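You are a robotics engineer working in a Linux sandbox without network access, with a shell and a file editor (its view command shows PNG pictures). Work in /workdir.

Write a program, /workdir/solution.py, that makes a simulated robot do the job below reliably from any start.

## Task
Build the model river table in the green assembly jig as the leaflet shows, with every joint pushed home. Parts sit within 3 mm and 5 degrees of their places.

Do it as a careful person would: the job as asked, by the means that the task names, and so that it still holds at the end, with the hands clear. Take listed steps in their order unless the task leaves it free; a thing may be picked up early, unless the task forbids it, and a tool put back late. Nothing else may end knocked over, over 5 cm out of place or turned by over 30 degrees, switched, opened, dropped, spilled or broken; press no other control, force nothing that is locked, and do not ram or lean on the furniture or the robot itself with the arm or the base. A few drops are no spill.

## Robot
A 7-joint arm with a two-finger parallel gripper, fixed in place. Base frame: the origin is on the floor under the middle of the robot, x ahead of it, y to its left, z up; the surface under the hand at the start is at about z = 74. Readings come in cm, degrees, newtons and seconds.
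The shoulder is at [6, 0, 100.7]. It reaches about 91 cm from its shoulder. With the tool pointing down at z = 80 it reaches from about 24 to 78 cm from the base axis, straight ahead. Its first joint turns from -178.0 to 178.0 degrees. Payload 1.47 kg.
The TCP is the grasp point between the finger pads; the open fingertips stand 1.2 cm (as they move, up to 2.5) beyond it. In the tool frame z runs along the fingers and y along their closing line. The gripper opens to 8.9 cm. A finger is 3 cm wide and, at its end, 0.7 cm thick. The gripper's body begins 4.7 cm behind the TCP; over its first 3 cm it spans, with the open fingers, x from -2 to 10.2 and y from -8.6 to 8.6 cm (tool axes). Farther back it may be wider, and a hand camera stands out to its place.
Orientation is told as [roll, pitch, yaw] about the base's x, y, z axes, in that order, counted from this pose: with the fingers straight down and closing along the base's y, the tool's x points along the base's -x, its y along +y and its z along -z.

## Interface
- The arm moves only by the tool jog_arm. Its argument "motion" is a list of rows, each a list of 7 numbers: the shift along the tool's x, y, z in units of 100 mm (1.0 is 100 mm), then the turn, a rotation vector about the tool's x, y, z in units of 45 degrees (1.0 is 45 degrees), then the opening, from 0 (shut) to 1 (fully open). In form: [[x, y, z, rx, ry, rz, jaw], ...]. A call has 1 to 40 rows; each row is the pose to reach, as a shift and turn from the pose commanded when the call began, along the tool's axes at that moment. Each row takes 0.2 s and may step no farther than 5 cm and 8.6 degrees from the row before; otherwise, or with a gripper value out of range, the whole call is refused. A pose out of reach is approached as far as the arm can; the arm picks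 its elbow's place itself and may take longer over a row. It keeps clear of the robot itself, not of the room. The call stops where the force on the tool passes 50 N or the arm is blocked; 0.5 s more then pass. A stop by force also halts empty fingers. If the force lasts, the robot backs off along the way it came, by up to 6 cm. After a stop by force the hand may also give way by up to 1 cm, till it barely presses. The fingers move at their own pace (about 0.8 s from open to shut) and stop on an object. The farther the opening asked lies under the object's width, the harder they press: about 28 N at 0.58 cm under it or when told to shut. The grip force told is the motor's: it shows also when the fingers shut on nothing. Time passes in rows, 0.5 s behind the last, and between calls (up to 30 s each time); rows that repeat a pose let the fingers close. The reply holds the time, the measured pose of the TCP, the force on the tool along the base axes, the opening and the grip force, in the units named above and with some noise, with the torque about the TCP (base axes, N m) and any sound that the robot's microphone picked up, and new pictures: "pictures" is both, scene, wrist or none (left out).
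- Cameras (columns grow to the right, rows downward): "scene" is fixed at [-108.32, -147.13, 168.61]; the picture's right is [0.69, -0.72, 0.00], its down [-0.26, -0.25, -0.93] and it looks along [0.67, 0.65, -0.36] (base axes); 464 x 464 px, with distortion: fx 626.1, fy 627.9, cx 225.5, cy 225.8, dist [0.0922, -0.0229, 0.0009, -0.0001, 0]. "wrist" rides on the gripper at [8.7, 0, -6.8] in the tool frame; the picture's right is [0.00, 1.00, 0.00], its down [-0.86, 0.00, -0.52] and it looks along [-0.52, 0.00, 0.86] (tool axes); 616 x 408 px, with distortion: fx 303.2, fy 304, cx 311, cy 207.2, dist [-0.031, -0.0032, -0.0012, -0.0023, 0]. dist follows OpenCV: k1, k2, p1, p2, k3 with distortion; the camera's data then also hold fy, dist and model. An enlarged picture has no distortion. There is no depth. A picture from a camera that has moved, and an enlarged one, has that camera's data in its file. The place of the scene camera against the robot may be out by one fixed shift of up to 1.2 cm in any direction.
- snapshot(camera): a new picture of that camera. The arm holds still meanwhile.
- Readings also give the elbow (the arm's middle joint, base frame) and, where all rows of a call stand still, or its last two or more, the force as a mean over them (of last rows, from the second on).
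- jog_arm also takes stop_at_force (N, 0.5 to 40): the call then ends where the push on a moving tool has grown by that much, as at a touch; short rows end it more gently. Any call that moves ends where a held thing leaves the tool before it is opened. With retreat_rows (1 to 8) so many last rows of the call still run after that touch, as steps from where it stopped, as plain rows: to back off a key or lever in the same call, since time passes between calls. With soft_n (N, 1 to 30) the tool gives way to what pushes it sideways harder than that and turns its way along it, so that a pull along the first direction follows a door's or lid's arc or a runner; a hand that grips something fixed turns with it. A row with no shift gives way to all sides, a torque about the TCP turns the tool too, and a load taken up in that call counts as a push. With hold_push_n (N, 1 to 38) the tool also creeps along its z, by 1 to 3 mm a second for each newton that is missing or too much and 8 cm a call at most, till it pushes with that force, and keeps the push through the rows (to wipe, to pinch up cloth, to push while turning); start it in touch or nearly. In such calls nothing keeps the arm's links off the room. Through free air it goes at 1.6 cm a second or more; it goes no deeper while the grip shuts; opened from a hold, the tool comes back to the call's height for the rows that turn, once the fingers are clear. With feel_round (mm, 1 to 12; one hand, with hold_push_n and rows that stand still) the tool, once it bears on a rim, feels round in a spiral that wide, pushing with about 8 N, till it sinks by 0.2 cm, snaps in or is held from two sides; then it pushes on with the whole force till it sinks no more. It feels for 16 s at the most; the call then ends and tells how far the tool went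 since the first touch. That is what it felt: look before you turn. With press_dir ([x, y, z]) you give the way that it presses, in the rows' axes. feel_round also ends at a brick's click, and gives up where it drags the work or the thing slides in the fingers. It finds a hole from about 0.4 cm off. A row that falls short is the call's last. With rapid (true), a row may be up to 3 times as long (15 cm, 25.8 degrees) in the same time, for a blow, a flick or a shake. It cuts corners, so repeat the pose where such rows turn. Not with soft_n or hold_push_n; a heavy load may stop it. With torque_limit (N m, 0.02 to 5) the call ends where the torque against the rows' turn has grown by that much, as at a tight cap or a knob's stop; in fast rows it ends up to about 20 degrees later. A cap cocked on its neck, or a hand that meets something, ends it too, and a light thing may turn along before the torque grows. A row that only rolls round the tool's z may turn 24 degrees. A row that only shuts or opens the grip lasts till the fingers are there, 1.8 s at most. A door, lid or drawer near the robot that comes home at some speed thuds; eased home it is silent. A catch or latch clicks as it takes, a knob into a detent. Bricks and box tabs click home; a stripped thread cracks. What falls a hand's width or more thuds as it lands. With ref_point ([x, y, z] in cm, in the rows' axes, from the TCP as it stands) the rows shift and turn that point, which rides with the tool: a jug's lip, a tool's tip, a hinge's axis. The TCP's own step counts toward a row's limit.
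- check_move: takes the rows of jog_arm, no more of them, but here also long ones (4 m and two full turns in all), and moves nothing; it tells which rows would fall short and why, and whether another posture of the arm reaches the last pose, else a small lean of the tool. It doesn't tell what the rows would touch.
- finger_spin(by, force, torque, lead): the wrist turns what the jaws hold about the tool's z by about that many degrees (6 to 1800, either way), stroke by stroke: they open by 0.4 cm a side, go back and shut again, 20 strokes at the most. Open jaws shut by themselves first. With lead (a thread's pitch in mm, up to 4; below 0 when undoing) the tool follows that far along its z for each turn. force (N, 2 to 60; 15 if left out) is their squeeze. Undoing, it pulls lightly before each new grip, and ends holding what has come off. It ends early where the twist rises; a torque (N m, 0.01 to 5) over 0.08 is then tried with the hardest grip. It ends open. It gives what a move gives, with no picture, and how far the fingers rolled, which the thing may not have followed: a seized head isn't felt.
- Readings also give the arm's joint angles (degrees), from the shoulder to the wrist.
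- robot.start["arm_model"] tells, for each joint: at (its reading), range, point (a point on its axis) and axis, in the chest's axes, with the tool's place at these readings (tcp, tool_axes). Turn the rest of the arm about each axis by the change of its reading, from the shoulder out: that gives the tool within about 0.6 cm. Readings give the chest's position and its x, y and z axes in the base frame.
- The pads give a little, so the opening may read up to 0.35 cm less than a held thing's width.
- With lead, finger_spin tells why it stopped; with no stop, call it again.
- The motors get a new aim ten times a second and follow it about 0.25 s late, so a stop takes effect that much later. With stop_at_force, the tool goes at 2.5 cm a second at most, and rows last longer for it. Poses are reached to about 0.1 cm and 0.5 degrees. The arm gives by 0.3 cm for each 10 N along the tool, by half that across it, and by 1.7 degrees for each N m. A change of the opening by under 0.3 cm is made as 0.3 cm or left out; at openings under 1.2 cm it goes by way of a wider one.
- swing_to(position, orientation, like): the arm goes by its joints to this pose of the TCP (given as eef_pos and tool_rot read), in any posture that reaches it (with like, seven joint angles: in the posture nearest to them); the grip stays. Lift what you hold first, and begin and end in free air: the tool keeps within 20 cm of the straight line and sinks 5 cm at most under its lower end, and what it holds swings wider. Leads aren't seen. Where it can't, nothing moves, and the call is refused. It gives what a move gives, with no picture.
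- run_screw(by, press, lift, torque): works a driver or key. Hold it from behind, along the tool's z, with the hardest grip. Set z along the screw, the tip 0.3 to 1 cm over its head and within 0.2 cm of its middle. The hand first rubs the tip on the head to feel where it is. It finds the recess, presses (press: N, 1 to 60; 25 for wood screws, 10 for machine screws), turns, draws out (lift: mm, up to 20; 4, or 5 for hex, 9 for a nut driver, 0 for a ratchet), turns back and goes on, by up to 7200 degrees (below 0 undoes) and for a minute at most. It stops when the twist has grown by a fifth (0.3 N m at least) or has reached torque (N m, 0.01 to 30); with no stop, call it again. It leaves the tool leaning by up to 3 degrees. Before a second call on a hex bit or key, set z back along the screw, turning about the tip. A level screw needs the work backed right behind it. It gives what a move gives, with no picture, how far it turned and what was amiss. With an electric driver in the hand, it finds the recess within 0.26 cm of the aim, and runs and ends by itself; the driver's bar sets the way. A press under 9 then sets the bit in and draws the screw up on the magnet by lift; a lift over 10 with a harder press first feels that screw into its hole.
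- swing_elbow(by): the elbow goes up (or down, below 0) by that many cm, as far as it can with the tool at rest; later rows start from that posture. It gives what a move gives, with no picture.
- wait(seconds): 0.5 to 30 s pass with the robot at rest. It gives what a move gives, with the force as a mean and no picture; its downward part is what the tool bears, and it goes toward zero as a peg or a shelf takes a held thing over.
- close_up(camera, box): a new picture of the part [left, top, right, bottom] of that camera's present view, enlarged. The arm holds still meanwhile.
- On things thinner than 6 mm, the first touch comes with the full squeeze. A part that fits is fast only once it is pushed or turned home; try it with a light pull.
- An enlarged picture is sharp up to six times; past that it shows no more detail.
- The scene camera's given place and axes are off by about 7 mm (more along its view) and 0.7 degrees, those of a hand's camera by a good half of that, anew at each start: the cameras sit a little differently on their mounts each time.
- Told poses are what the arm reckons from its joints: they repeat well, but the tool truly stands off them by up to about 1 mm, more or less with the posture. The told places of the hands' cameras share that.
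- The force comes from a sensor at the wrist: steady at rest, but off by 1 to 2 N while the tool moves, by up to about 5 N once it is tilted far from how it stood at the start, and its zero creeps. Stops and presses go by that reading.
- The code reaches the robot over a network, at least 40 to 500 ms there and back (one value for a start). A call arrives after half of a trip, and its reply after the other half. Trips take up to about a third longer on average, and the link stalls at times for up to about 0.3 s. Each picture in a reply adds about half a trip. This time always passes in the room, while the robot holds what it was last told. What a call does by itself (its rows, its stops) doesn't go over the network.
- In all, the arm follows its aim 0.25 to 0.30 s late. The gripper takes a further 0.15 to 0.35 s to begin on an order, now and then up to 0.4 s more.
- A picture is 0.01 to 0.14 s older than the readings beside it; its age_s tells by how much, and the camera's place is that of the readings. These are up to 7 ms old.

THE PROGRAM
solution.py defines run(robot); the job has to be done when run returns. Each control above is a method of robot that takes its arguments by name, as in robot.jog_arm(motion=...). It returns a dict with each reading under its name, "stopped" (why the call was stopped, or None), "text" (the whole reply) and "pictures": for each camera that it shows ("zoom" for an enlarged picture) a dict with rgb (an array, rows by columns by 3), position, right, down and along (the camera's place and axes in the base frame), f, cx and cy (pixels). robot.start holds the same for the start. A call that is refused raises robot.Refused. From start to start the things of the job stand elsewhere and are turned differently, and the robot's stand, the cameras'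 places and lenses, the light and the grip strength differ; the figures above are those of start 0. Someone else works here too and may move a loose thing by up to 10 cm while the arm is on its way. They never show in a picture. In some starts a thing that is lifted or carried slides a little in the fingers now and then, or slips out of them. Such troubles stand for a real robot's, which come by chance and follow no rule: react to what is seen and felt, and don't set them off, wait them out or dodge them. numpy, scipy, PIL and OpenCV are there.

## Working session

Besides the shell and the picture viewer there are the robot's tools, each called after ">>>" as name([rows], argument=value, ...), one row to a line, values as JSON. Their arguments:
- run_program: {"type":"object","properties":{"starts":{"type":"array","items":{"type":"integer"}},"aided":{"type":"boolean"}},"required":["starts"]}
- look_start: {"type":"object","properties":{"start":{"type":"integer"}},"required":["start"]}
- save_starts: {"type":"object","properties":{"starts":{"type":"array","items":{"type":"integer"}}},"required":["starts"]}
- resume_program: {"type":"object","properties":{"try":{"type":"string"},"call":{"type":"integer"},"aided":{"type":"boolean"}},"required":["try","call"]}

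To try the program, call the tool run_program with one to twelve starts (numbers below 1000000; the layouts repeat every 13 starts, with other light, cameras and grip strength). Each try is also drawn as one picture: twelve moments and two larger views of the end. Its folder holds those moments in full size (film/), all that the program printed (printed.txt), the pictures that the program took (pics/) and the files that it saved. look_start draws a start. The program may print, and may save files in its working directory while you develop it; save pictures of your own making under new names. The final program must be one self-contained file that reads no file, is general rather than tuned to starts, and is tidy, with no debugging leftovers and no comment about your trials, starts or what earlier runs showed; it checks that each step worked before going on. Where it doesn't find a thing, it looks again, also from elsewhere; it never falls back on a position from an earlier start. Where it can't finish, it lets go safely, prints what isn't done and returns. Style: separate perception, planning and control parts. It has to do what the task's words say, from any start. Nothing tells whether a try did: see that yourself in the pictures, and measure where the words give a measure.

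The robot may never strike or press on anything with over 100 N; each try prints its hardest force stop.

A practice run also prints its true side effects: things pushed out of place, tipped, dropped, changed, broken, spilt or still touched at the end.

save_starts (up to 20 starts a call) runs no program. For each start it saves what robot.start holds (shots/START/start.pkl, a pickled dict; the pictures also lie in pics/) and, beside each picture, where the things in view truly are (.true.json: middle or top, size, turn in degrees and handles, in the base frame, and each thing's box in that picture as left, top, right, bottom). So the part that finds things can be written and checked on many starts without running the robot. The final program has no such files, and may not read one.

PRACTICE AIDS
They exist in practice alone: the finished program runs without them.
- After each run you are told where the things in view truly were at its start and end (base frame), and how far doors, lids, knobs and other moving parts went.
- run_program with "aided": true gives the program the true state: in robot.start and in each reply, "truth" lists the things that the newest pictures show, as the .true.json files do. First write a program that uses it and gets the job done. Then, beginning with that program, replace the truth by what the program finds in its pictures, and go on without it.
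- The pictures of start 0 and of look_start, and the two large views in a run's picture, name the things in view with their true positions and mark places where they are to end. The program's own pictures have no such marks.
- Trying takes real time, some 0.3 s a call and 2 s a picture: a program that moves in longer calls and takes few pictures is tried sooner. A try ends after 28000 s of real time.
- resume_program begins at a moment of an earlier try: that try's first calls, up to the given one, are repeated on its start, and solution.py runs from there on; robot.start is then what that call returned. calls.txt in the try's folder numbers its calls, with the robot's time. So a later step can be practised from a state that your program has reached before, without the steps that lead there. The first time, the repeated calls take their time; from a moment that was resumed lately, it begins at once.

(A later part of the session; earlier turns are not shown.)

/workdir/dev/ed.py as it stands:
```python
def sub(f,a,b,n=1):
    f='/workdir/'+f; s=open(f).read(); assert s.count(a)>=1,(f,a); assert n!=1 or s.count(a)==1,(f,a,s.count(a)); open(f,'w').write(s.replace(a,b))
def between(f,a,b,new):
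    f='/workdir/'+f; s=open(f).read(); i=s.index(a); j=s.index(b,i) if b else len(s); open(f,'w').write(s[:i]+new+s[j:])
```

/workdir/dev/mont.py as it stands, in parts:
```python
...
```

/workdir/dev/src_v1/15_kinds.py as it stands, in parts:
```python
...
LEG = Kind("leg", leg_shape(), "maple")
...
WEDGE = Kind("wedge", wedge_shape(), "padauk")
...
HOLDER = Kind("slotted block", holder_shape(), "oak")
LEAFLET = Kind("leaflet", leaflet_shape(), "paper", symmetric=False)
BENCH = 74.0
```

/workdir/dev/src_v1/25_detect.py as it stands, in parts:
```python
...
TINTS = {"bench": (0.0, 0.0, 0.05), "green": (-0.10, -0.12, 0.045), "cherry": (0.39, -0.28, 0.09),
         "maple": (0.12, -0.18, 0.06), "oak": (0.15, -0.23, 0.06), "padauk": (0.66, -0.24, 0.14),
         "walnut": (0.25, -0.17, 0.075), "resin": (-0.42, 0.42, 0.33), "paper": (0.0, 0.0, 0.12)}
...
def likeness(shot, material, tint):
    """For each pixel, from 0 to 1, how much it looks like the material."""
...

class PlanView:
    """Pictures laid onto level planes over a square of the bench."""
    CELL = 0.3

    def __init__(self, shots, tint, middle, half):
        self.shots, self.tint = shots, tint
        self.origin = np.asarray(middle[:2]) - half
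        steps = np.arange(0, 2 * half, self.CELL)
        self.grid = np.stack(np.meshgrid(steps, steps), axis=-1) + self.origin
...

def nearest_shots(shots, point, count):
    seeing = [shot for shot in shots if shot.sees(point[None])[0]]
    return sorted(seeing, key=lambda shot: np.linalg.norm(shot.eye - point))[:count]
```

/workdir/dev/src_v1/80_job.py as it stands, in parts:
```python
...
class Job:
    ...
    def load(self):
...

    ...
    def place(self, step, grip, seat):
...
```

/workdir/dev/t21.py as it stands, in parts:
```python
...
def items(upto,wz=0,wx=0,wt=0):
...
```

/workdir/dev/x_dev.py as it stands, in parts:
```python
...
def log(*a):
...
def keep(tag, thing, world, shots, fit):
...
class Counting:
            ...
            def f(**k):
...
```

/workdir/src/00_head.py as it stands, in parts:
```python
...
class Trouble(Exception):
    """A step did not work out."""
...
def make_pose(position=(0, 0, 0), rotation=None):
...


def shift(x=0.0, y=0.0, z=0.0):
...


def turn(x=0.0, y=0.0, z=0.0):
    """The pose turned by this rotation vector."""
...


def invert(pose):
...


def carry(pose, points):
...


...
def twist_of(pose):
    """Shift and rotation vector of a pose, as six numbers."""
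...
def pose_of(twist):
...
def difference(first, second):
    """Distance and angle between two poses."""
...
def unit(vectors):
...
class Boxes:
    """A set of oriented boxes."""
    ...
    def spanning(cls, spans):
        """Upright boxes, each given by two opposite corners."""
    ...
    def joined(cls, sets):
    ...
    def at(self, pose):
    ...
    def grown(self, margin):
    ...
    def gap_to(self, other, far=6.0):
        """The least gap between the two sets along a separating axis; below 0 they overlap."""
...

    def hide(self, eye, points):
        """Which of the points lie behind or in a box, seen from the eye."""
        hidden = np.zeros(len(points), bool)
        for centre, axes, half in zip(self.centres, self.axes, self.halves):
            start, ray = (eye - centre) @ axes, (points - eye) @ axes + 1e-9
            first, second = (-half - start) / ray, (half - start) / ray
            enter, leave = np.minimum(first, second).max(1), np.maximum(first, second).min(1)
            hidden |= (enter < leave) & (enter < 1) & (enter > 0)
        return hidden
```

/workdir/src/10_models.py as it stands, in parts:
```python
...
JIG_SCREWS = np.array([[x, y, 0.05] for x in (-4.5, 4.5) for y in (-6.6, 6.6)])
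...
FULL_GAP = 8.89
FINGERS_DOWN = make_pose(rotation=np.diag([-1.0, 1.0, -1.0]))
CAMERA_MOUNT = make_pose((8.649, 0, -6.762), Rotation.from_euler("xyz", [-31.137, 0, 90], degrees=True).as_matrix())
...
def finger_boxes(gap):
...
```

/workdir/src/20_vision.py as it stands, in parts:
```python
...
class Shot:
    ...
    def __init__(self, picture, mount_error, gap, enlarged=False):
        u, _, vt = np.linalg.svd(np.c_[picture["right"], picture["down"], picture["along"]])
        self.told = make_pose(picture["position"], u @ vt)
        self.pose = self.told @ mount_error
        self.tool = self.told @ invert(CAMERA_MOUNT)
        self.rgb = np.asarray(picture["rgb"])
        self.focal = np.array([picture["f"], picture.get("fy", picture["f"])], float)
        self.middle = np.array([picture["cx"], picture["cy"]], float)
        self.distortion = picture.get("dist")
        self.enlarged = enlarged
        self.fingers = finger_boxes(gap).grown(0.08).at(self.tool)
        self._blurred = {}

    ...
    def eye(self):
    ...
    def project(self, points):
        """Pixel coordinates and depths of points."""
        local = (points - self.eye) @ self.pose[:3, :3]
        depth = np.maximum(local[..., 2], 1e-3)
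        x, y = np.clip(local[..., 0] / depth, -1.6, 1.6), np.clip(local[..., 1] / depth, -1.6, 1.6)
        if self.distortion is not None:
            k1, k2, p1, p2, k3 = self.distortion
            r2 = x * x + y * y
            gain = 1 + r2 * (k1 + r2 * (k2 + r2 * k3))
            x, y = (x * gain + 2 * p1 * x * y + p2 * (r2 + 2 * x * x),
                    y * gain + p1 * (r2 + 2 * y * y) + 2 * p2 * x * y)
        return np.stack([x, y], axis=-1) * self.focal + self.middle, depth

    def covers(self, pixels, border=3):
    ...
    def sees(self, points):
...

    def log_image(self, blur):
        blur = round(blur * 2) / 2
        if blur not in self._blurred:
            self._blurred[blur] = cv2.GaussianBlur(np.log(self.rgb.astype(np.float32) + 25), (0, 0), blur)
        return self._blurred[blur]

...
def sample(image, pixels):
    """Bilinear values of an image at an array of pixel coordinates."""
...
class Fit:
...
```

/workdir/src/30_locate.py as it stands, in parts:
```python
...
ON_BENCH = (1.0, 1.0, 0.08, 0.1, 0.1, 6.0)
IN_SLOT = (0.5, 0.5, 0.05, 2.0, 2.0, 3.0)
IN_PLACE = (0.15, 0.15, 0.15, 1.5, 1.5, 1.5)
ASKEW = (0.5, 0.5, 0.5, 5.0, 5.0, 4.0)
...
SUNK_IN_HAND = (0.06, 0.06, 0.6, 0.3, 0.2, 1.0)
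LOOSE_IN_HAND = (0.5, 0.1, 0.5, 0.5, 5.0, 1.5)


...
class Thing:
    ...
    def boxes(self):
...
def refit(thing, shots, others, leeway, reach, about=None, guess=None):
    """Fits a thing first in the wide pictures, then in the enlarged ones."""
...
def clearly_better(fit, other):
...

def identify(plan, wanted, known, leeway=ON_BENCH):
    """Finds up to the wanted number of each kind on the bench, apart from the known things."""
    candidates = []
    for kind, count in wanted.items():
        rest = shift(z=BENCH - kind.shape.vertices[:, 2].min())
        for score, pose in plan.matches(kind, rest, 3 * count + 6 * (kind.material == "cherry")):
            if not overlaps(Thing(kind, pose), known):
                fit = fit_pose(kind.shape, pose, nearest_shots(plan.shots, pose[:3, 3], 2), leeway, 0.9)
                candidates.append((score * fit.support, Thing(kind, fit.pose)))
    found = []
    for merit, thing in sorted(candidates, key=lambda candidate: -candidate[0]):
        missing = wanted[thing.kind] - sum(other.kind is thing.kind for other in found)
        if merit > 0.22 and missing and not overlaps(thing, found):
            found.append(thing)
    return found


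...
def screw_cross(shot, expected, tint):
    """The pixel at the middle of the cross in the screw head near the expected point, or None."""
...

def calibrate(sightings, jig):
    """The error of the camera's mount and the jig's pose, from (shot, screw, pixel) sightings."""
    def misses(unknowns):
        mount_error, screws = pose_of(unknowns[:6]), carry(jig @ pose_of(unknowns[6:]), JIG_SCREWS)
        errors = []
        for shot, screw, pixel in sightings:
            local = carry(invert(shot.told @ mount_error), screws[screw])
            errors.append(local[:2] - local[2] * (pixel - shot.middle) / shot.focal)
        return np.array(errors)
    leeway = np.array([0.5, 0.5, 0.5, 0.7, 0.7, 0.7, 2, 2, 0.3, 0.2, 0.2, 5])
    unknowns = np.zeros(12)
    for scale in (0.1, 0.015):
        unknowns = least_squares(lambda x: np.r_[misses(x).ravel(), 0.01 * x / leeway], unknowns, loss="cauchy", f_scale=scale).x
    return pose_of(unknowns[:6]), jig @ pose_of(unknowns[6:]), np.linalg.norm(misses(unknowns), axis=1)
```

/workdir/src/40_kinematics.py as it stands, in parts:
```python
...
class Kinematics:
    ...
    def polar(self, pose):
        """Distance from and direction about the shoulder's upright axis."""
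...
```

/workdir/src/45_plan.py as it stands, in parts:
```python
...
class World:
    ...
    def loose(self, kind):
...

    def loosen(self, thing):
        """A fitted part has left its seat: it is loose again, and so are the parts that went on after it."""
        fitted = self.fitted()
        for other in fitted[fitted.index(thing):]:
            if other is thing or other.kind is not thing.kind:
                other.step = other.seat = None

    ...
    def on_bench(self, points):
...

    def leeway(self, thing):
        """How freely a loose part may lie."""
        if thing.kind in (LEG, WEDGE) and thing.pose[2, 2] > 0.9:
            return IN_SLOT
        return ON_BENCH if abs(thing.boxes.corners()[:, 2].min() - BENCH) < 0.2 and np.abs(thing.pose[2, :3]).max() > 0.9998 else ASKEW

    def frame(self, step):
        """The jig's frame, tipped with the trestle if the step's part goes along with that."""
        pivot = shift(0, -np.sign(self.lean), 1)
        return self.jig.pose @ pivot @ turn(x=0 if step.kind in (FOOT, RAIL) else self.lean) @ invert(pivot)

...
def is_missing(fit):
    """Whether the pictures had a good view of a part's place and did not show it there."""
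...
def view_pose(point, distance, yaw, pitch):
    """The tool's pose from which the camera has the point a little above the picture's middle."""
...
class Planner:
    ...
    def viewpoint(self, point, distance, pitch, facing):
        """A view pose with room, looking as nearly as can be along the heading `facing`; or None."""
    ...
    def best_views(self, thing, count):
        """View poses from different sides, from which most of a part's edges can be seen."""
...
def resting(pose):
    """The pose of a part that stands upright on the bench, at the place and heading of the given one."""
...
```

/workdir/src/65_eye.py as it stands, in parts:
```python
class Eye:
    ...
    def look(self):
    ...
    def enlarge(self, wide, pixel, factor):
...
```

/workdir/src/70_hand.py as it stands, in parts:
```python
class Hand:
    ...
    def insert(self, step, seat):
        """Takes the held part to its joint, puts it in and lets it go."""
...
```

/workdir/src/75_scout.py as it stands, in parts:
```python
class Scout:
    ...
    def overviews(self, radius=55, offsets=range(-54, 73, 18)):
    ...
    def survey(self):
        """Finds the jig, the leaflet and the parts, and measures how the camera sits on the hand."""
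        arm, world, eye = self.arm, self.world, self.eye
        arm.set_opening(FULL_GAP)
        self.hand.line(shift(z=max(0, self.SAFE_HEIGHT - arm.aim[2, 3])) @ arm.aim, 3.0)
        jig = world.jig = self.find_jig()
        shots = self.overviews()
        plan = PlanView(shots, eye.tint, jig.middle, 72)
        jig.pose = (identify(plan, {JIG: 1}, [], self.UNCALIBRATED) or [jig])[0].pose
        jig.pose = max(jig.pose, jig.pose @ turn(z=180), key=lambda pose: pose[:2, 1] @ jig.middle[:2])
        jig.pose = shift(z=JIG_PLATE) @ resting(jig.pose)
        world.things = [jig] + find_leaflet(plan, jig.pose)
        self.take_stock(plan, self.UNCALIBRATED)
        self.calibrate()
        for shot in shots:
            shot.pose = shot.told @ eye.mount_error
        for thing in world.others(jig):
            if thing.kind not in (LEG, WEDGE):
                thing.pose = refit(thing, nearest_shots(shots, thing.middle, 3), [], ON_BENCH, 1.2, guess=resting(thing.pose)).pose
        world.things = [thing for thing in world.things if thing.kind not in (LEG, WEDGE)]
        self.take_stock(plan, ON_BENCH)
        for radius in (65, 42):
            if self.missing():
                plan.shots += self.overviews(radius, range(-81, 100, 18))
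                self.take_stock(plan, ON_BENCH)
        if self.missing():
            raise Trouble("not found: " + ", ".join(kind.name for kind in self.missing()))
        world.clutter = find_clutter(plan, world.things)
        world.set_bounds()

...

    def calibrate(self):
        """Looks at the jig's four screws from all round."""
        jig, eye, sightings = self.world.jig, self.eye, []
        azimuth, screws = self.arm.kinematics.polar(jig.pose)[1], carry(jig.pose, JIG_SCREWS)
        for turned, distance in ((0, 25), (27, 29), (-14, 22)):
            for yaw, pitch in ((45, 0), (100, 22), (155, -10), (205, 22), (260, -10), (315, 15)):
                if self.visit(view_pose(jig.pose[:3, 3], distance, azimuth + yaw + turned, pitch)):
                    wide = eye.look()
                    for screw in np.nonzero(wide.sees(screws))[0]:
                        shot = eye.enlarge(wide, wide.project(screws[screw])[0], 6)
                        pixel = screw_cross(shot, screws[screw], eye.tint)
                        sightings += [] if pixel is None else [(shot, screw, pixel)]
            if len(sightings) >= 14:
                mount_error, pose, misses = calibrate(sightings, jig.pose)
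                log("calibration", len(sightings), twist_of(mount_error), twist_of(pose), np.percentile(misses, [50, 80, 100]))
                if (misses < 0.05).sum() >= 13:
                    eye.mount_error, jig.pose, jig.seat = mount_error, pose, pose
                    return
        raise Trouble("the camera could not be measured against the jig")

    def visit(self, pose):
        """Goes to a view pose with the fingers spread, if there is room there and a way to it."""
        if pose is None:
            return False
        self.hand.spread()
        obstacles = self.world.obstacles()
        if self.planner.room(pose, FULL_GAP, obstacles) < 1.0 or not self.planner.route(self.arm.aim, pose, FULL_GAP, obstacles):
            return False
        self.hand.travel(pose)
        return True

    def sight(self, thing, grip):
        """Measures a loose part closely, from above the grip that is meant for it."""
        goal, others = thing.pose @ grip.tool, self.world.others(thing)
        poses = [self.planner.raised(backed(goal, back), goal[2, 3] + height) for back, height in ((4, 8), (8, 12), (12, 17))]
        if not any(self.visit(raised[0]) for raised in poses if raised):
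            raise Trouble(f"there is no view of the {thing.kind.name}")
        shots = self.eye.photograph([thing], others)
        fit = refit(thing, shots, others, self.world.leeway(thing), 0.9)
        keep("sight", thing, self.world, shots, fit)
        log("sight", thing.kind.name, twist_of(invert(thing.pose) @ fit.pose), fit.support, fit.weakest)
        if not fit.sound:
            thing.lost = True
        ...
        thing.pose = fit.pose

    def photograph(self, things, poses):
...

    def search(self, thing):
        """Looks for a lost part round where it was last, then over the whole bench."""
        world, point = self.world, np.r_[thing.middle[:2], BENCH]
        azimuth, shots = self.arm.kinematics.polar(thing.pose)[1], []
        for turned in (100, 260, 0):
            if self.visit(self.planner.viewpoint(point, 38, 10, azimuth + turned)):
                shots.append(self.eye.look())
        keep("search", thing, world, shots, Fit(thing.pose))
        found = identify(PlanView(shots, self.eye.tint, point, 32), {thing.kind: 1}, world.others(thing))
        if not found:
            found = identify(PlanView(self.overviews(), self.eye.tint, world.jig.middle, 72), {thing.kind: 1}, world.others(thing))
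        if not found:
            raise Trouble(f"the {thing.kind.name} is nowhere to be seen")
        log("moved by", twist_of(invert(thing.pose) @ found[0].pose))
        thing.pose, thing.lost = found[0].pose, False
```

View /workdir/dev/a.png

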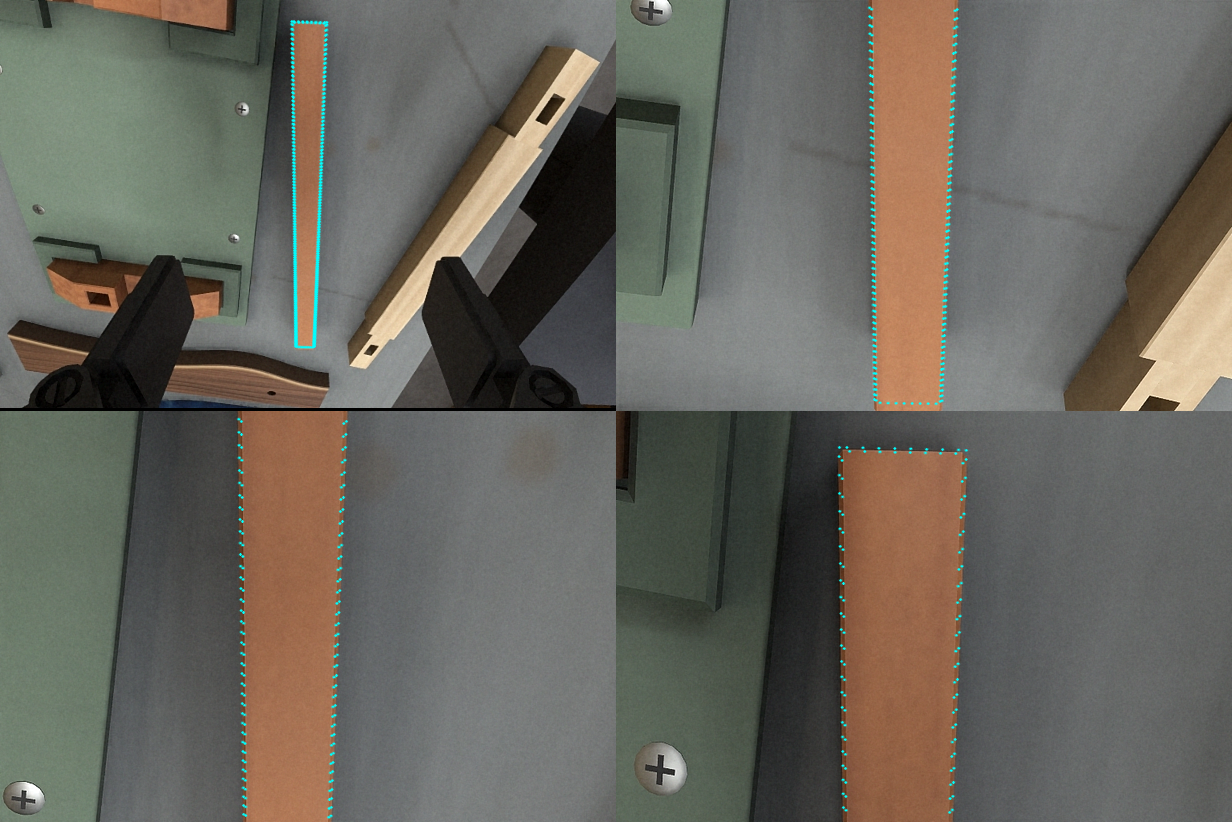

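```bash
cd /workdir/dev && cat > t23.py <<'EOF'
from lib import *
rng=np.random.default_rng(0)
jig=shift(50.8,0,74.9)@turn(z=-90)
def design_err(views,st=0.025,sr=0.03):
    # linear analysis: per-view pose noise, per-sighting noise
    rows=[];N=[]
    screws=carry(jig,JIG_SCREWS); obs=[]
    for vi,v in enumerate(views):
        cam=v@CAMERA_MOUNT; f=finger_boxes(FULL_GAP).grown(.3).at(v)
        for s in range(4):
            l=carry(invert(cam),screws[s]); 
            if abs(l[0]/l[2])<0.95 and abs(l[1]/l[2])<0.62 and not f.hide(cam[:3,3],screws[s][None])[0]: obs.append((vi,s,l[:2]/l[2]))
    def res(u,nz):
        X=pose_of(u[:6]); S=carry(jig@pose_of(u[6:]),JIG_SCREWS); out=[]
        for vi,s,p in obs:
            l=carry(invert(views[vi]@pose_of(nz[vi*6:vi*6+6])@CAMERA_MOUNT@X),S[s]); out+=list(l[:2]-l[2]*p)
        return np.array(out)
    n=len(views)*6
    A=np.array([res(e*1e-3,np.zeros(n))/1e-3 for e in np.eye(12)]).T
    B=np.array([res(np.zeros(12),e*1e-3)/1e-3 for e in np.eye(n)]).T*np.tile([st]*3+[sr]*3,len(views))
    C=B@B.T+0.006**2*np.eye(len(A))
    lee=np.array([0.5,0.5,0.5,0.7,0.7,0.7,2,2,0.3,0.2,0.2,5])
    out=[]
    for W,P in ((np.eye(len(A)),np.diag((0.01/lee)**2)),(np.linalg.inv(C),np.diag(1/np.array([.3,.3,.3,.3,.3,.3,2,2,.1,.05,.05,5])**2))):
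        G=np.linalg.solve(A.T@W@A+P,A.T@W); cov=G@C@G.T
        # error of held point vs. joint
        def q(u,tool):
            X=pose_of(u[:6]); p=carry(tool,(0,0,3)); seen=carry(tool@CAMERA_MOUNT@X@invert(tool@CAMERA_MOUNT),p)
            return carry(jig@pose_of(u[6:])@invert(jig),p)-seen
        e=[]
        for x,yaw in ((9.5,90),(9.5,270),(0,0)):
            tool=jig@shift(x,0,5)@turn(z=yaw)@FINGERS_DOWN
            Q=np.array([q(d*1e-3,tool)/1e-3 for d in np.eye(12)]).T; e.append(np.sqrt(np.diag(Q@cov@Q.T)))
        out.append((np.sqrt(np.diag(cov)),np.max(e,0)))
    return len(obs),out
def V(lst): return [view_pose(carry(jig,(x,y,0)),d,yaw,p) for yaw,p,d,x,y in lst]
old=[(y,p,25,0,0) for y,p in ((45,0),(100,22),(155,-10),(205,22),(260,-10),(315,15))]
def side(yaw,p,d,s,f=0):
    o=carry(turn(z=yaw+90),(f,s,0)); return (yaw,p,d,o[0],o[1])
new=[side(y,p,25,s) for y,p,s in ((45,0,9),(100,22,-9),(155,-10,9),(205,22,-9),(260,-10,9),(315,15,-9))]
new2=[side(y,p,24,s,f) for y,p,s,f in ((45,0,10,0),(45,15,-10,-4),(135,-10,10,3),(135,22,-10,0),(225,22,10,-4),(225,-10,-10,3),(315,15,10,0),(315,0,-10,3))]
new3=[side(y,p,22,s,f) for y,p,s,f in ((60,0,10,4),(90,10,-10,-6),(120,-10,10,-3),(150,15,-10,5),(210,15,10,-6),(240,-10,-10,4),(270,10,10,5),(300,0,-10,-3))]
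for name,d in (('old',old),('new',new),('new2',new2),('new3',new3)):
    n,o=design_err(V(d)); print(name,n)
    for a in o: print('   ',*a)
EOF
python3 t23.py
```

```text
old 24
    [0.086 0.044 0.044 0.079 0.223 0.408 0.011 0.011 0.048 0.048 0.053 0.456] [0.081 0.027 0.017]
    [0.029 0.026 0.035 0.039 0.069 0.109 0.011 0.011 0.037 0.024 0.024 0.122] [0.027 0.019 0.012]
new 22
    [0.044 0.073 0.152 0.074 0.115 0.238 0.013 0.012 0.175 0.05  0.05  0.26 ] [0.068 0.025 0.025]
    [0.019 0.026 0.04  0.034 0.041 0.067 0.011 0.011 0.045 0.022 0.024 0.074] [0.024 0.017 0.012]
new2 29
    [0.018 0.041 0.042 0.082 0.038 0.051 0.01  0.01  0.045 0.035 0.063 0.055] [0.024 0.021 0.02 ]
    [0.014 0.021 0.033 0.029 0.029 0.044 0.009 0.009 0.036 0.02  0.023 0.048] [0.017 0.015 0.011]
new3 27
    [0.019 0.056 0.056 0.116 0.042 0.049 0.01  0.011 0.061 0.056 0.076 0.056] [0.028 0.025 0.019]
    [0.014 0.024 0.038 0.031 0.029 0.042 0.01  0.01  0.042 0.021 0.023 0.047] [0.017 0.015 0.01 ]
```

```bash
cd /workdir && cat > /tmp/e2.py <<'EOF'
import sys; sys.path.insert(0,'/workdir/dev')
from ed import sub, between
L='src/30_locate.py'; S='src/75_scout.py'; P='src/45_plan.py'; H='src/70_hand.py'; J='src/80_job.py'
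between(L,'def calibrate(sightings, jig):',None,'''def calibrate(views, jig):
    """The error of the camera's mount and the jig's pose; each view is a list of (shot, screw, pixel) sightings.

    The told pose of each view is allowed a small error of its own.
    """
    def misses(unknowns):
        mount_error, screws = pose_of(unknowns[0]), carry(jig @ pose_of(unknowns[1]), JIG_SCREWS)
        errors = []
        for view, slip in zip(views, unknowns[2:]):
            for shot, screw, pixel in view:
                local = carry(invert(shot.tool @ pose_of(slip) @ CAMERA_MOUNT @ mount_error), screws[screw])
                errors.append(local[:2] - local[2] * (pixel - shot.middle) / shot.focal)
        return np.array(errors)
    leeway = np.array([(0.4,) * 6, (2, 2, 0.15, 0.1, 0.1, 5)] + [(0.025, 0.025, 0.025, 0.03, 0.03, 0.03)] * len(views))
    scaled = np.zeros(leeway.size)
    for scale in (20, 3):
        scaled = least_squares(lambda x: np.r_[misses(x.reshape(-1, 6) * leeway).ravel() / 0.007, x], scaled, loss="cauchy", f_scale=scale).x
    unknowns = scaled.reshape(-1, 6) * leeway
    log("slips", unknowns[2:].std(0) * 10)
    return pose_of(unknowns[0]), jig @ pose_of(unknowns[1]), np.linalg.norm(misses(unknowns), axis=1)


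''')
between(S,'    def calibrate(self):','    def visit(self, pose):','''    def calibrate(self):
        """Looks at the jig's four screws from all round, with the jig now to the left and now to the right."""
        jig, eye, views = self.world.jig, self.eye, []
        azimuth, screws = self.arm.kinematics.polar(jig.pose)[1], carry(jig.pose, JIG_SCREWS)
        for turned, distance in ((0, 24), (27, 28), (-14, 22)):
            for yaw, pitch, aside, ahead in ((45, 0, 0, 10), (45, 15, -4, -10), (135, 22, 0, -10), (135, -10, 3, 10),
                                             (225, 22, -4, 10), (225, -10, 3, -10), (315, 0, 3, -10), (315, 15, 0, 10)):
                point = jig.pose[:3, 3] + carry(turn(z=azimuth + yaw + turned + 90), (ahead, aside, 0))
                if self.visit(view_pose(point, distance, azimuth + yaw + turned, pitch)):
                    wide = eye.look()
                    shots = [(eye.enlarge(wide, wide.project(screws[screw])[0], 6), screw) for screw in np.nonzero(wide.sees(screws))[0]]
                    crosses = [(shot, screw, screw_cross(shot, screws[screw], eye.tint)) for shot, screw in shots]
                    views.append([cross for cross in crosses if cross[2] is not None])
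            if sum(map(len, views)) >= 20:
                mount_error, pose, misses = calibrate(views, jig.pose)
                log("calibration", [len(view) for view in views], twist_of(mount_error), twist_of(pose), np.percentile(misses, [50, 80, 100]))
                if (misses < 0.04).sum() >= 19:
                    eye.mount_error, jig.pose, jig.seat = mount_error, pose, pose
                    return
        raise Trouble("the camera could not be measured against the jig")

''')
sub(S,"for yaw, pitch, aside, ahead in ((45, 0, 0, 10), (45, 15, -4, -10), (135, 22, 0, -10), (135, -10, 3, 10),\n                                             (225, 22, -4, 10), (225, -10, 3, -10), (315, 0, 3, -10), (315, 15, 0, 10)):\n                point = jig.pose[:3, 3] + carry(turn(z=azimuth + yaw + turned + 90), (ahead, aside, 0))",
"for yaw, pitch, ahead, aside in ((45, 0, 0, 10), (45, 15, -4, -10), (135, 22, 0, -10), (135, -10, 3, 10),\n                                             (225, 22, -4, 10), (225, -10, 3, -10), (315, 0, 3, -10), (315, 15, 0, 10)):\n                point = jig.pose[:3, 3] + carry(turn(z=azimuth + yaw + turned), (ahead, aside, 0))")
EOF
python3 /tmp/e2.py; cd dev; cat > t24.py <<'EOF'
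exec(open('t23.py').read().split("old=[")[0])
for rot in (0,90):
    d=[]
    for yaw,p,f,s in ((45, 0, 0, 10), (45, 15, -4, -10), (135, 22, 0, -10), (135, -10, 3, 10),(225, 22, -4, 10), (225, -10, 3, -10), (315, 0, 3, -10), (315, 15, 0, 10)):
        o=carry(turn(z=yaw+rot),(f,s,0)); d.append(view_pose(jig[:3,3]+o,24,yaw,p))
    n,o=design_err(d); print(rot,n,*o[1])
print(view_pose(np.zeros(3),24,0,0)@CAMERA_MOUNT)
EOF
python3 t24.py
```

```text
0 29 [0.014 0.021 0.033 0.029 0.029 0.044 0.009 0.009 0.036 0.02  0.023 0.048] [0.017 0.015 0.011]
90 24 [0.018 0.021 0.034 0.029 0.038 0.046 0.009 0.01  0.037 0.022 0.023 0.05 ] [0.017 0.015 0.011]
[[ -0.      0.856   0.517 -10.732]
 [  1.      0.      0.     -0.   ]
 [  0.      0.517  -0.856  21.467]
 [  0.      0.      0.      1.   ]]
```

```bash
cd /workdir && cat > /tmp/e3.py <<'EOF'
import sys; sys.path.insert(0,'/workdir/dev')
from ed import sub, between
G='src/00_head.py'; M='src/10_models.py'; V='src/20_vision.py'; D='src/25_detect.py'; L='src/30_locate.py'; S='src/75_scout.py'; P='src/45_plan.py'; H='src/70_hand.py'; J='src/80_job.py'
between(G,'    def hide(self, eye, points):',None,'''    def first_hit(self, eye, rays):
        """After how many of its lengths each ray from the eye meets a box."""
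        hit = np.full(len(rays), np.inf)
        for centre, axes, half in zip(self.centres, self.axes, self.halves):
            start, ray = (eye - centre) @ axes, rays @ axes + 1e-9
            first, second = (-half - start) / ray, (half - start) / ray
            enter, leave = np.minimum(first, second).max(1), np.maximum(first, second).min(1)
            hit = np.where((enter < leave) & (enter > 0), np.minimum(hit, enter), hit)
        return hit

    def hide(self, eye, points):
        """Which of the points lie behind or in a box, seen from the eye."""
        return self.first_hit(eye, points - eye) < 1


''')
sub(M,'''    def hide(self, eye, points):
        """Which of the points the solid''','''    def filling(self, count, random):
        """Points spread through the solid."""
        points = self.centre + self.size * random.uniform(-0.5, 0.5, (8 * count, 3))
        return points[np.any([(points @ planes[:, :3].T + planes[:, 3] < 0).all(1) for planes in self.planes], axis=0)][:count]

    def hide(self, eye, points):
        """Which of the points the solid''')
sub(V,'''    def log_image(self, blur):''','''    def depths(self, boxes):
        """For each pixel, the depth at which the boxes are met."""
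        height, width = self.rgb.shape[:2]
        pixels = np.stack(np.meshgrid(np.arange(0.5, width, 2), np.arange(0.5, height, 2)), axis=-1)
        flat = cv2.undistortPoints(((pixels - self.middle) / self.focal).reshape(-1, 1, 2), np.eye(3), np.array(self.distortion or [0.0] * 5))
        hits = boxes.first_hit(self.eye, np.c_[flat[:, 0], np.ones(len(flat))] @ self.pose[:3, :3].T)
        return cv2.resize(np.minimum(hits, 1e3).reshape(pixels.shape[:2]).astype(np.float32), (width, height), interpolation=cv2.INTER_NEAREST)

    def log_image(self, blur):''')
sub(V,'self.distortion = picture.get("dist")','self.distortion = list(picture.get("dist", ()))')
sub(V,'        if self.distortion is not None:','        if self.distortion:')
sub(D,'def nearest_shots(','''class SpaceView:
    """Cells of the space over a square of the bench, each with how surely something unknown of one material fills it."""

    def __init__(self, shots, tint, material, known, middle, half, cell):
        self.cell, self.origin = cell, np.r_[middle[:2] - half, BENCH - cell / 2]
        across, up = np.arange(0, 2 * half, cell), np.arange(0, 28, cell)
        self.grid = np.stack(np.meshgrid(across, across, up, indexing="ij"), axis=-1) + self.origin
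        twins = [thing for thing in known if np.allclose(TINTS[thing.kind.material][:2], TINTS[material][:2], atol=0.14)]
        views, empty, strange = np.zeros((3,) + self.grid.shape[:3], np.float32)
        for shot in shots:
            pixels, depth = shot.project(self.grid)
            solid = Boxes.joined([shot.fingers] + [thing.boxes for thing in known if thing.kind is not LEAFLET])
            seen = shot.covers(pixels) & (depth < sample(shot.depths(solid), pixels) + 0.3)
            unexplained = shot.depths(Boxes.joined(thing.boxes for thing in twins).grown(0.25)) > 500
            views += seen
            empty += seen * (1 - sample(cv2.dilate(kinship(shot, material, tint), np.ones((2, 2))), pixels))
            strange += seen * sample(cv2.dilate(likeness(shot, material, tint), np.ones((3, 3))) * unexplained, pixels)
        filled = np.exp(-1.2 * empty) * (0.3 + 0.7 * np.minimum(1, strange / np.maximum(2.5, 0.6 * views)))
        filled[..., 0] = 0
        self.seeds, self.filled = self.grid[filled > 0.7], ndimage.gaussian_filter(filled, 0.6)

    def places(self, shape, count=120):
        """Poses in which the shape covers the filled cells well, with their scores; the best first."""
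        random = np.random.default_rng(0)
        filling = shape.filling(150, random) - shape.centre

        def scores(centres, rotations):
            cells = (centres[:, None] + filling @ rotations.transpose(0, 2, 1) - self.origin) / self.cell
            return ndimage.map_coordinates(self.filled, cells.transpose(2, 0, 1), order=1).mean(1)
        if len(self.seeds) < 3:
            return []
        centres = random.choice(self.seeds, 80 * count)
        rotations = Rotation.from_quat(random.normal(size=(len(centres), 4))).as_matrix()
        best = scores(centres, rotations)
        kept = np.argsort(-best)[:count]
        centres, rotations, best = centres[kept], rotations[kept], best[kept]
        for scale in np.geomspace(2.0, 0.15, 400):
            steps = scale * random.normal(size=(count, 6)) * (random.random((count, 6)) < 0.4)
            moved = centres + np.einsum("nij,nj->ni", rotations, steps[:, :3])
            turned = rotations @ Rotation.from_rotvec(steps[:, 3:] / shape.size.max() * 2).as_matrix()
            tried = scores(moved, turned)
            better = tried > best
            centres[better], rotations[better], best[better] = moved[better], turned[better], tried[better]
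        return [(best[k], make_pose(centres[k], rotations[k]) @ shift(*-shape.centre)) for k in np.argsort(-best)]


def nearest_shots(''')
sub(D,'class PlanView:','''def kinship(shot, material, tint):
    """For each pixel, from 0 to 1, whether it could be the material in any light: wood is warm, resin blue."""
    colours = shot.colours()
    warmth = (colours[..., 0] - colours[..., 1] - tint[0] + tint[1]) * np.sign(np.subtract(*TINTS[material][:2]))
    return np.clip((warmth - 0.08) / 0.1, 0, 1).astype(np.float32)


class PlanView:''')
sub(L,'LOOSE_IN_HAND = (0.5, 0.1, 0.5, 0.5, 5.0, 1.5)','LOOSE_IN_HAND = (0.5, 0.1, 0.5, 0.5, 5.0, 1.5)\nANYHOW = (0.7, 0.7, 0.7, 12.0, 12.0, 12.0)')
sub(L,'def identify(plan,','''def on_bench(kind, attitude, point):
    """The pose in which a thing has this attitude and rests on the bench with its middle over the point."""
    corners, middle = carry(attitude, kind.shape.vertices), carry(attitude, kind.shape.centre)
    return shift(*(point[:2] - middle[:2]), BENCH - corners[:, 2].min()) @ attitude


def squared(kind, pose, distance, angle):
    """The pose flat on the bench that lies within this distance and angle of the given one, or None."""
    axis = np.abs(pose[2, :3]).argmax()
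    up = pose[:3, axis] * np.sign(pose[2, axis])
    tilt, middle = np.degrees(np.arccos(min(1.0, up[2]))), carry(pose, kind.shape.centre)
    flat = on_bench(kind, turn(*unit(np.cross(up, (0, 0, 1))) * tilt) @ pose, middle)
    return flat if tilt < angle and abs(carry(flat, kind.shape.centre)[2] - middle[2]) < distance else None


def fit_flat(thing, pose, shots, others, reach):
    """Fits a thing that rests on the bench, on the same face as in the pose."""
    return refit(thing, shots, others, ON_BENCH, reach, invert(pose) @ shift(*carry(pose, thing.kind.shape.centre)), pose)


def fit_loose(thing, shots, others):
    """A loose thing's pose, near the one it was last seen in."""
    flat = squared(thing.kind, thing.pose, 0.45, 2.5)
    if flat is not None:
        best = fit_flat(thing, flat, shots, others, 0.9)
    else:
        best = refit(thing, shots, others, IN_SLOT if thing.kind in (LEG, WEDGE) and thing.pose[2, 2] > 0.99 else IN_PLACE, 0.9)
    if best.sound and best.support > 0.7:
        return best
    fit = refit(thing, shots, others, ASKEW, 0.9)
    return fit if clearly_better(fit, best) else best


def alike(kind, first, second, distance, angle):
    middle = shift(*kind.shape.centre)
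    return any(np.less(difference(first @ middle, second @ turn(z=half) @ middle), (distance, angle)).all() for half in (0, 180)[:1 + kind.symmetric])


def fit_anyhow(thing, places, shots, others):
    """Fits of a part from each of the different likely places, as they are and laid flat; the best first."""
    kind, flats, askew = thing.kind, [], []
    for score, pose in places:
        if score > 0.7 * places[0][0]:
            for guesses, guess in ((flats, squared(kind, pose, 1.0, 40)), (askew, pose)):
                if guess is not None and not any(alike(kind, guess, other, 1.0, 18) for other in guesses):
                    guesses.append(guess)
    fits = [fit_flat(Thing(kind, guess), guess, shots, others, 0.9) for guess in flats[:8]]
    fits += [refit(Thing(kind, guess), shots, others, ANYHOW, 0.9) for guess in askew[:20]]
    return sorted((fit for fit in fits if carry(fit.pose, kind.shape.vertices)[:, 2].min() > BENCH - 0.3), key=lambda fit: -fit.support)


def identify(plan,''')
between(P,'    def leeway(self, thing):','    def frame(self, step):','')
sub(S,'fit = refit(thing, shots, others, self.world.leeway(thing), 0.9)','fit = fit_loose(thing, shots, others)')
sub(S,'thing.pose = refit(thing, nearest_shots(shots, thing.middle, 3), [], ON_BENCH, 1.2, guess=resting(thing.pose)).pose','thing.pose = resting(fit_flat(thing, resting(thing.pose), nearest_shots(shots, thing.middle, 3), [], 1.2).pose)')
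between(S,'    def search(self, thing):',None,'''    def search(self, thing):
        """Looks for a lost thing round where it was last, then over the whole bench."""
        world = self.world
        if self.look_round(thing, thing.middle):
            return
        for radius in (55, 40, 68):
            shots = self.overviews(radius, range(-81, 100, 18))
            space = SpaceView(shots, self.eye.tint, thing.kind.material, world.others(thing), world.jig.middle, 72, 0.7)
            for score, pose in space.places(thing.kind.shape)[:1]:
                log("overview", radius, score, twist_of(pose))
                if score > 0.4 and self.look_round(thing, carry(pose, thing.kind.shape.centre)):
                    return
        raise Trouble(f"the {thing.kind.name} is nowhere to be seen")

    def look_round(self, thing, point):
        """Looks at a place from all sides; tells whether it found the lost thing there."""
        world, point = self.world, np.r_[point[:2], BENCH + 2]
        azimuth = self.arm.kinematics.polar(shift(*point))[1]
        views = ((60, 0), (110, 22), (170, -5), (240, 5), (290, -5), (360, -10))
        shots = [self.eye.look() for turned, pitch in views if self.visit(self.planner.viewpoint(point, 35, pitch, azimuth + turned))]
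        self.check_loose(shots, point)
        others = world.others(thing)
        places = SpaceView(shots, self.eye.tint, thing.kind.material, others, point, 25, 0.4).places(thing.kind.shape)
        fits = fit_anyhow(thing, places, shots, others)
        keep("search", thing, world, shots, fits[0] if fits else Fit(thing.pose))
        log("search", len(shots), [round(place[0], 2) for place in places[:1]], np.array([fit.support for fit in fits[:8]]))
        if not fits or fits[0].support < 0.4:
            return False
        found = Thing(thing.kind, fits[0].pose)
        world.things.append(found)
        try:
            shots = self.photograph([found], self.planner.best_views(found, 3))
        finally:
            world.things.remove(found)
        fit = max((fit_loose(Thing(thing.kind, fit.pose), shots, others) for fit in fits[:6]), key=lambda fit: fit.support)
        keep("found", thing, world, shots, fit)
        log("found", twist_of(fit.pose @ shift(*thing.kind.shape.centre)), fit.pose[2, :3], fit.support, fit.weakest)
        if fit.sound:
            world.put(thing, fit.pose)
        return fit.sound

    def check_loose(self, shots, point):
        """Loose things near the point may have been knocked: those that the pictures don't show are lost."""
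        for thing in self.world.others():
            if thing.seat is None and thing.kind is not LEAFLET and thing.boxes.gap_to(Boxes.spanning([[point, point]]), 18) < 18:
                fit = fit_loose(thing, shots, self.world.others(thing))
                log("loose", thing.kind.name, fit.support, fit.weakest, fit.seen, difference(fit.pose, thing.pose)[0])
                thing.lost = is_missing(fit)
                thing.pose = fit.pose if fit.sound else thing.pose


''')
sub(P,'    def loosen(self, thing):','''    def put(self, thing, pose):
        """A lost thing has been found; what stood in the slotted block has gone along with it."""
        if thing.kind is HOLDER:
            pose = min(pose, pose @ turn(z=180), key=lambda end: difference(thing.pose, end)[1])
            for part in self.loose(LEG) + self.loose(WEDGE):
                if part.boxes.gap_to(thing.boxes) < -0.5:
                    part.pose, part.lost = pose @ invert(thing.pose) @ part.pose, False
        thing.pose, thing.lost = pose, False

    def loosen(self, thing):''')
EOF
python3 /tmp/e3.py; grep -n "distortion" src/*.py dev/*.py | head; python3 -c "
import pickle
d=pickle.load(open('/workdir/shots/0/start.pkl','rb')); print({k:v for k,v in d['pictures']['wrist'].items() if k!='rgb'})"; cat runs/024_start2/pics/$(ls runs/024_start2/pics | grep zoom | head -1)
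```

```text
src/20_vision.py:16:        self.distortion = list(picture.get("dist", ()))
src/20_vision.py:30:        if self.distortion:
src/20_vision.py:31:            k1, k2, p1, p2, k3 = self.distortion
src/20_vision.py:51:        flat = cv2.undistortPoints(((pixels - self.middle) / self.focal).reshape(-1, 1, 2), np.eye(3), np.array(self.distortion or [0.0] * 5))
{'position': array([ 36.07, -29.19, 106.13]), 'right': array([-5.0e-04,  1.0e+00, -1.9e-03]), 'down': array([0.8562, 0.0015, 0.5168]), 'along': array([ 0.5168, -0.0014, -0.8562]), 'f': 303.2, 'cx': 311.0, 'cy': 207.2, 'fy': 304.0, 'dist': array([-0.031 , -0.0032, -0.0012, -0.0023,  0.    ]), 'model': 'radial', 'age_s': 0.037}
{"position": [47.15, 27.16, 97.23], "right": [-0.9993, 0.0371, 0.0042], "down": [0.034, 0.8532, 0.5205], "along": [0.0157, 0.5202, -0.8539], "f": 1786.2, "cx": -269.5, "cy": 471.4, "age_s": 0.026}
```

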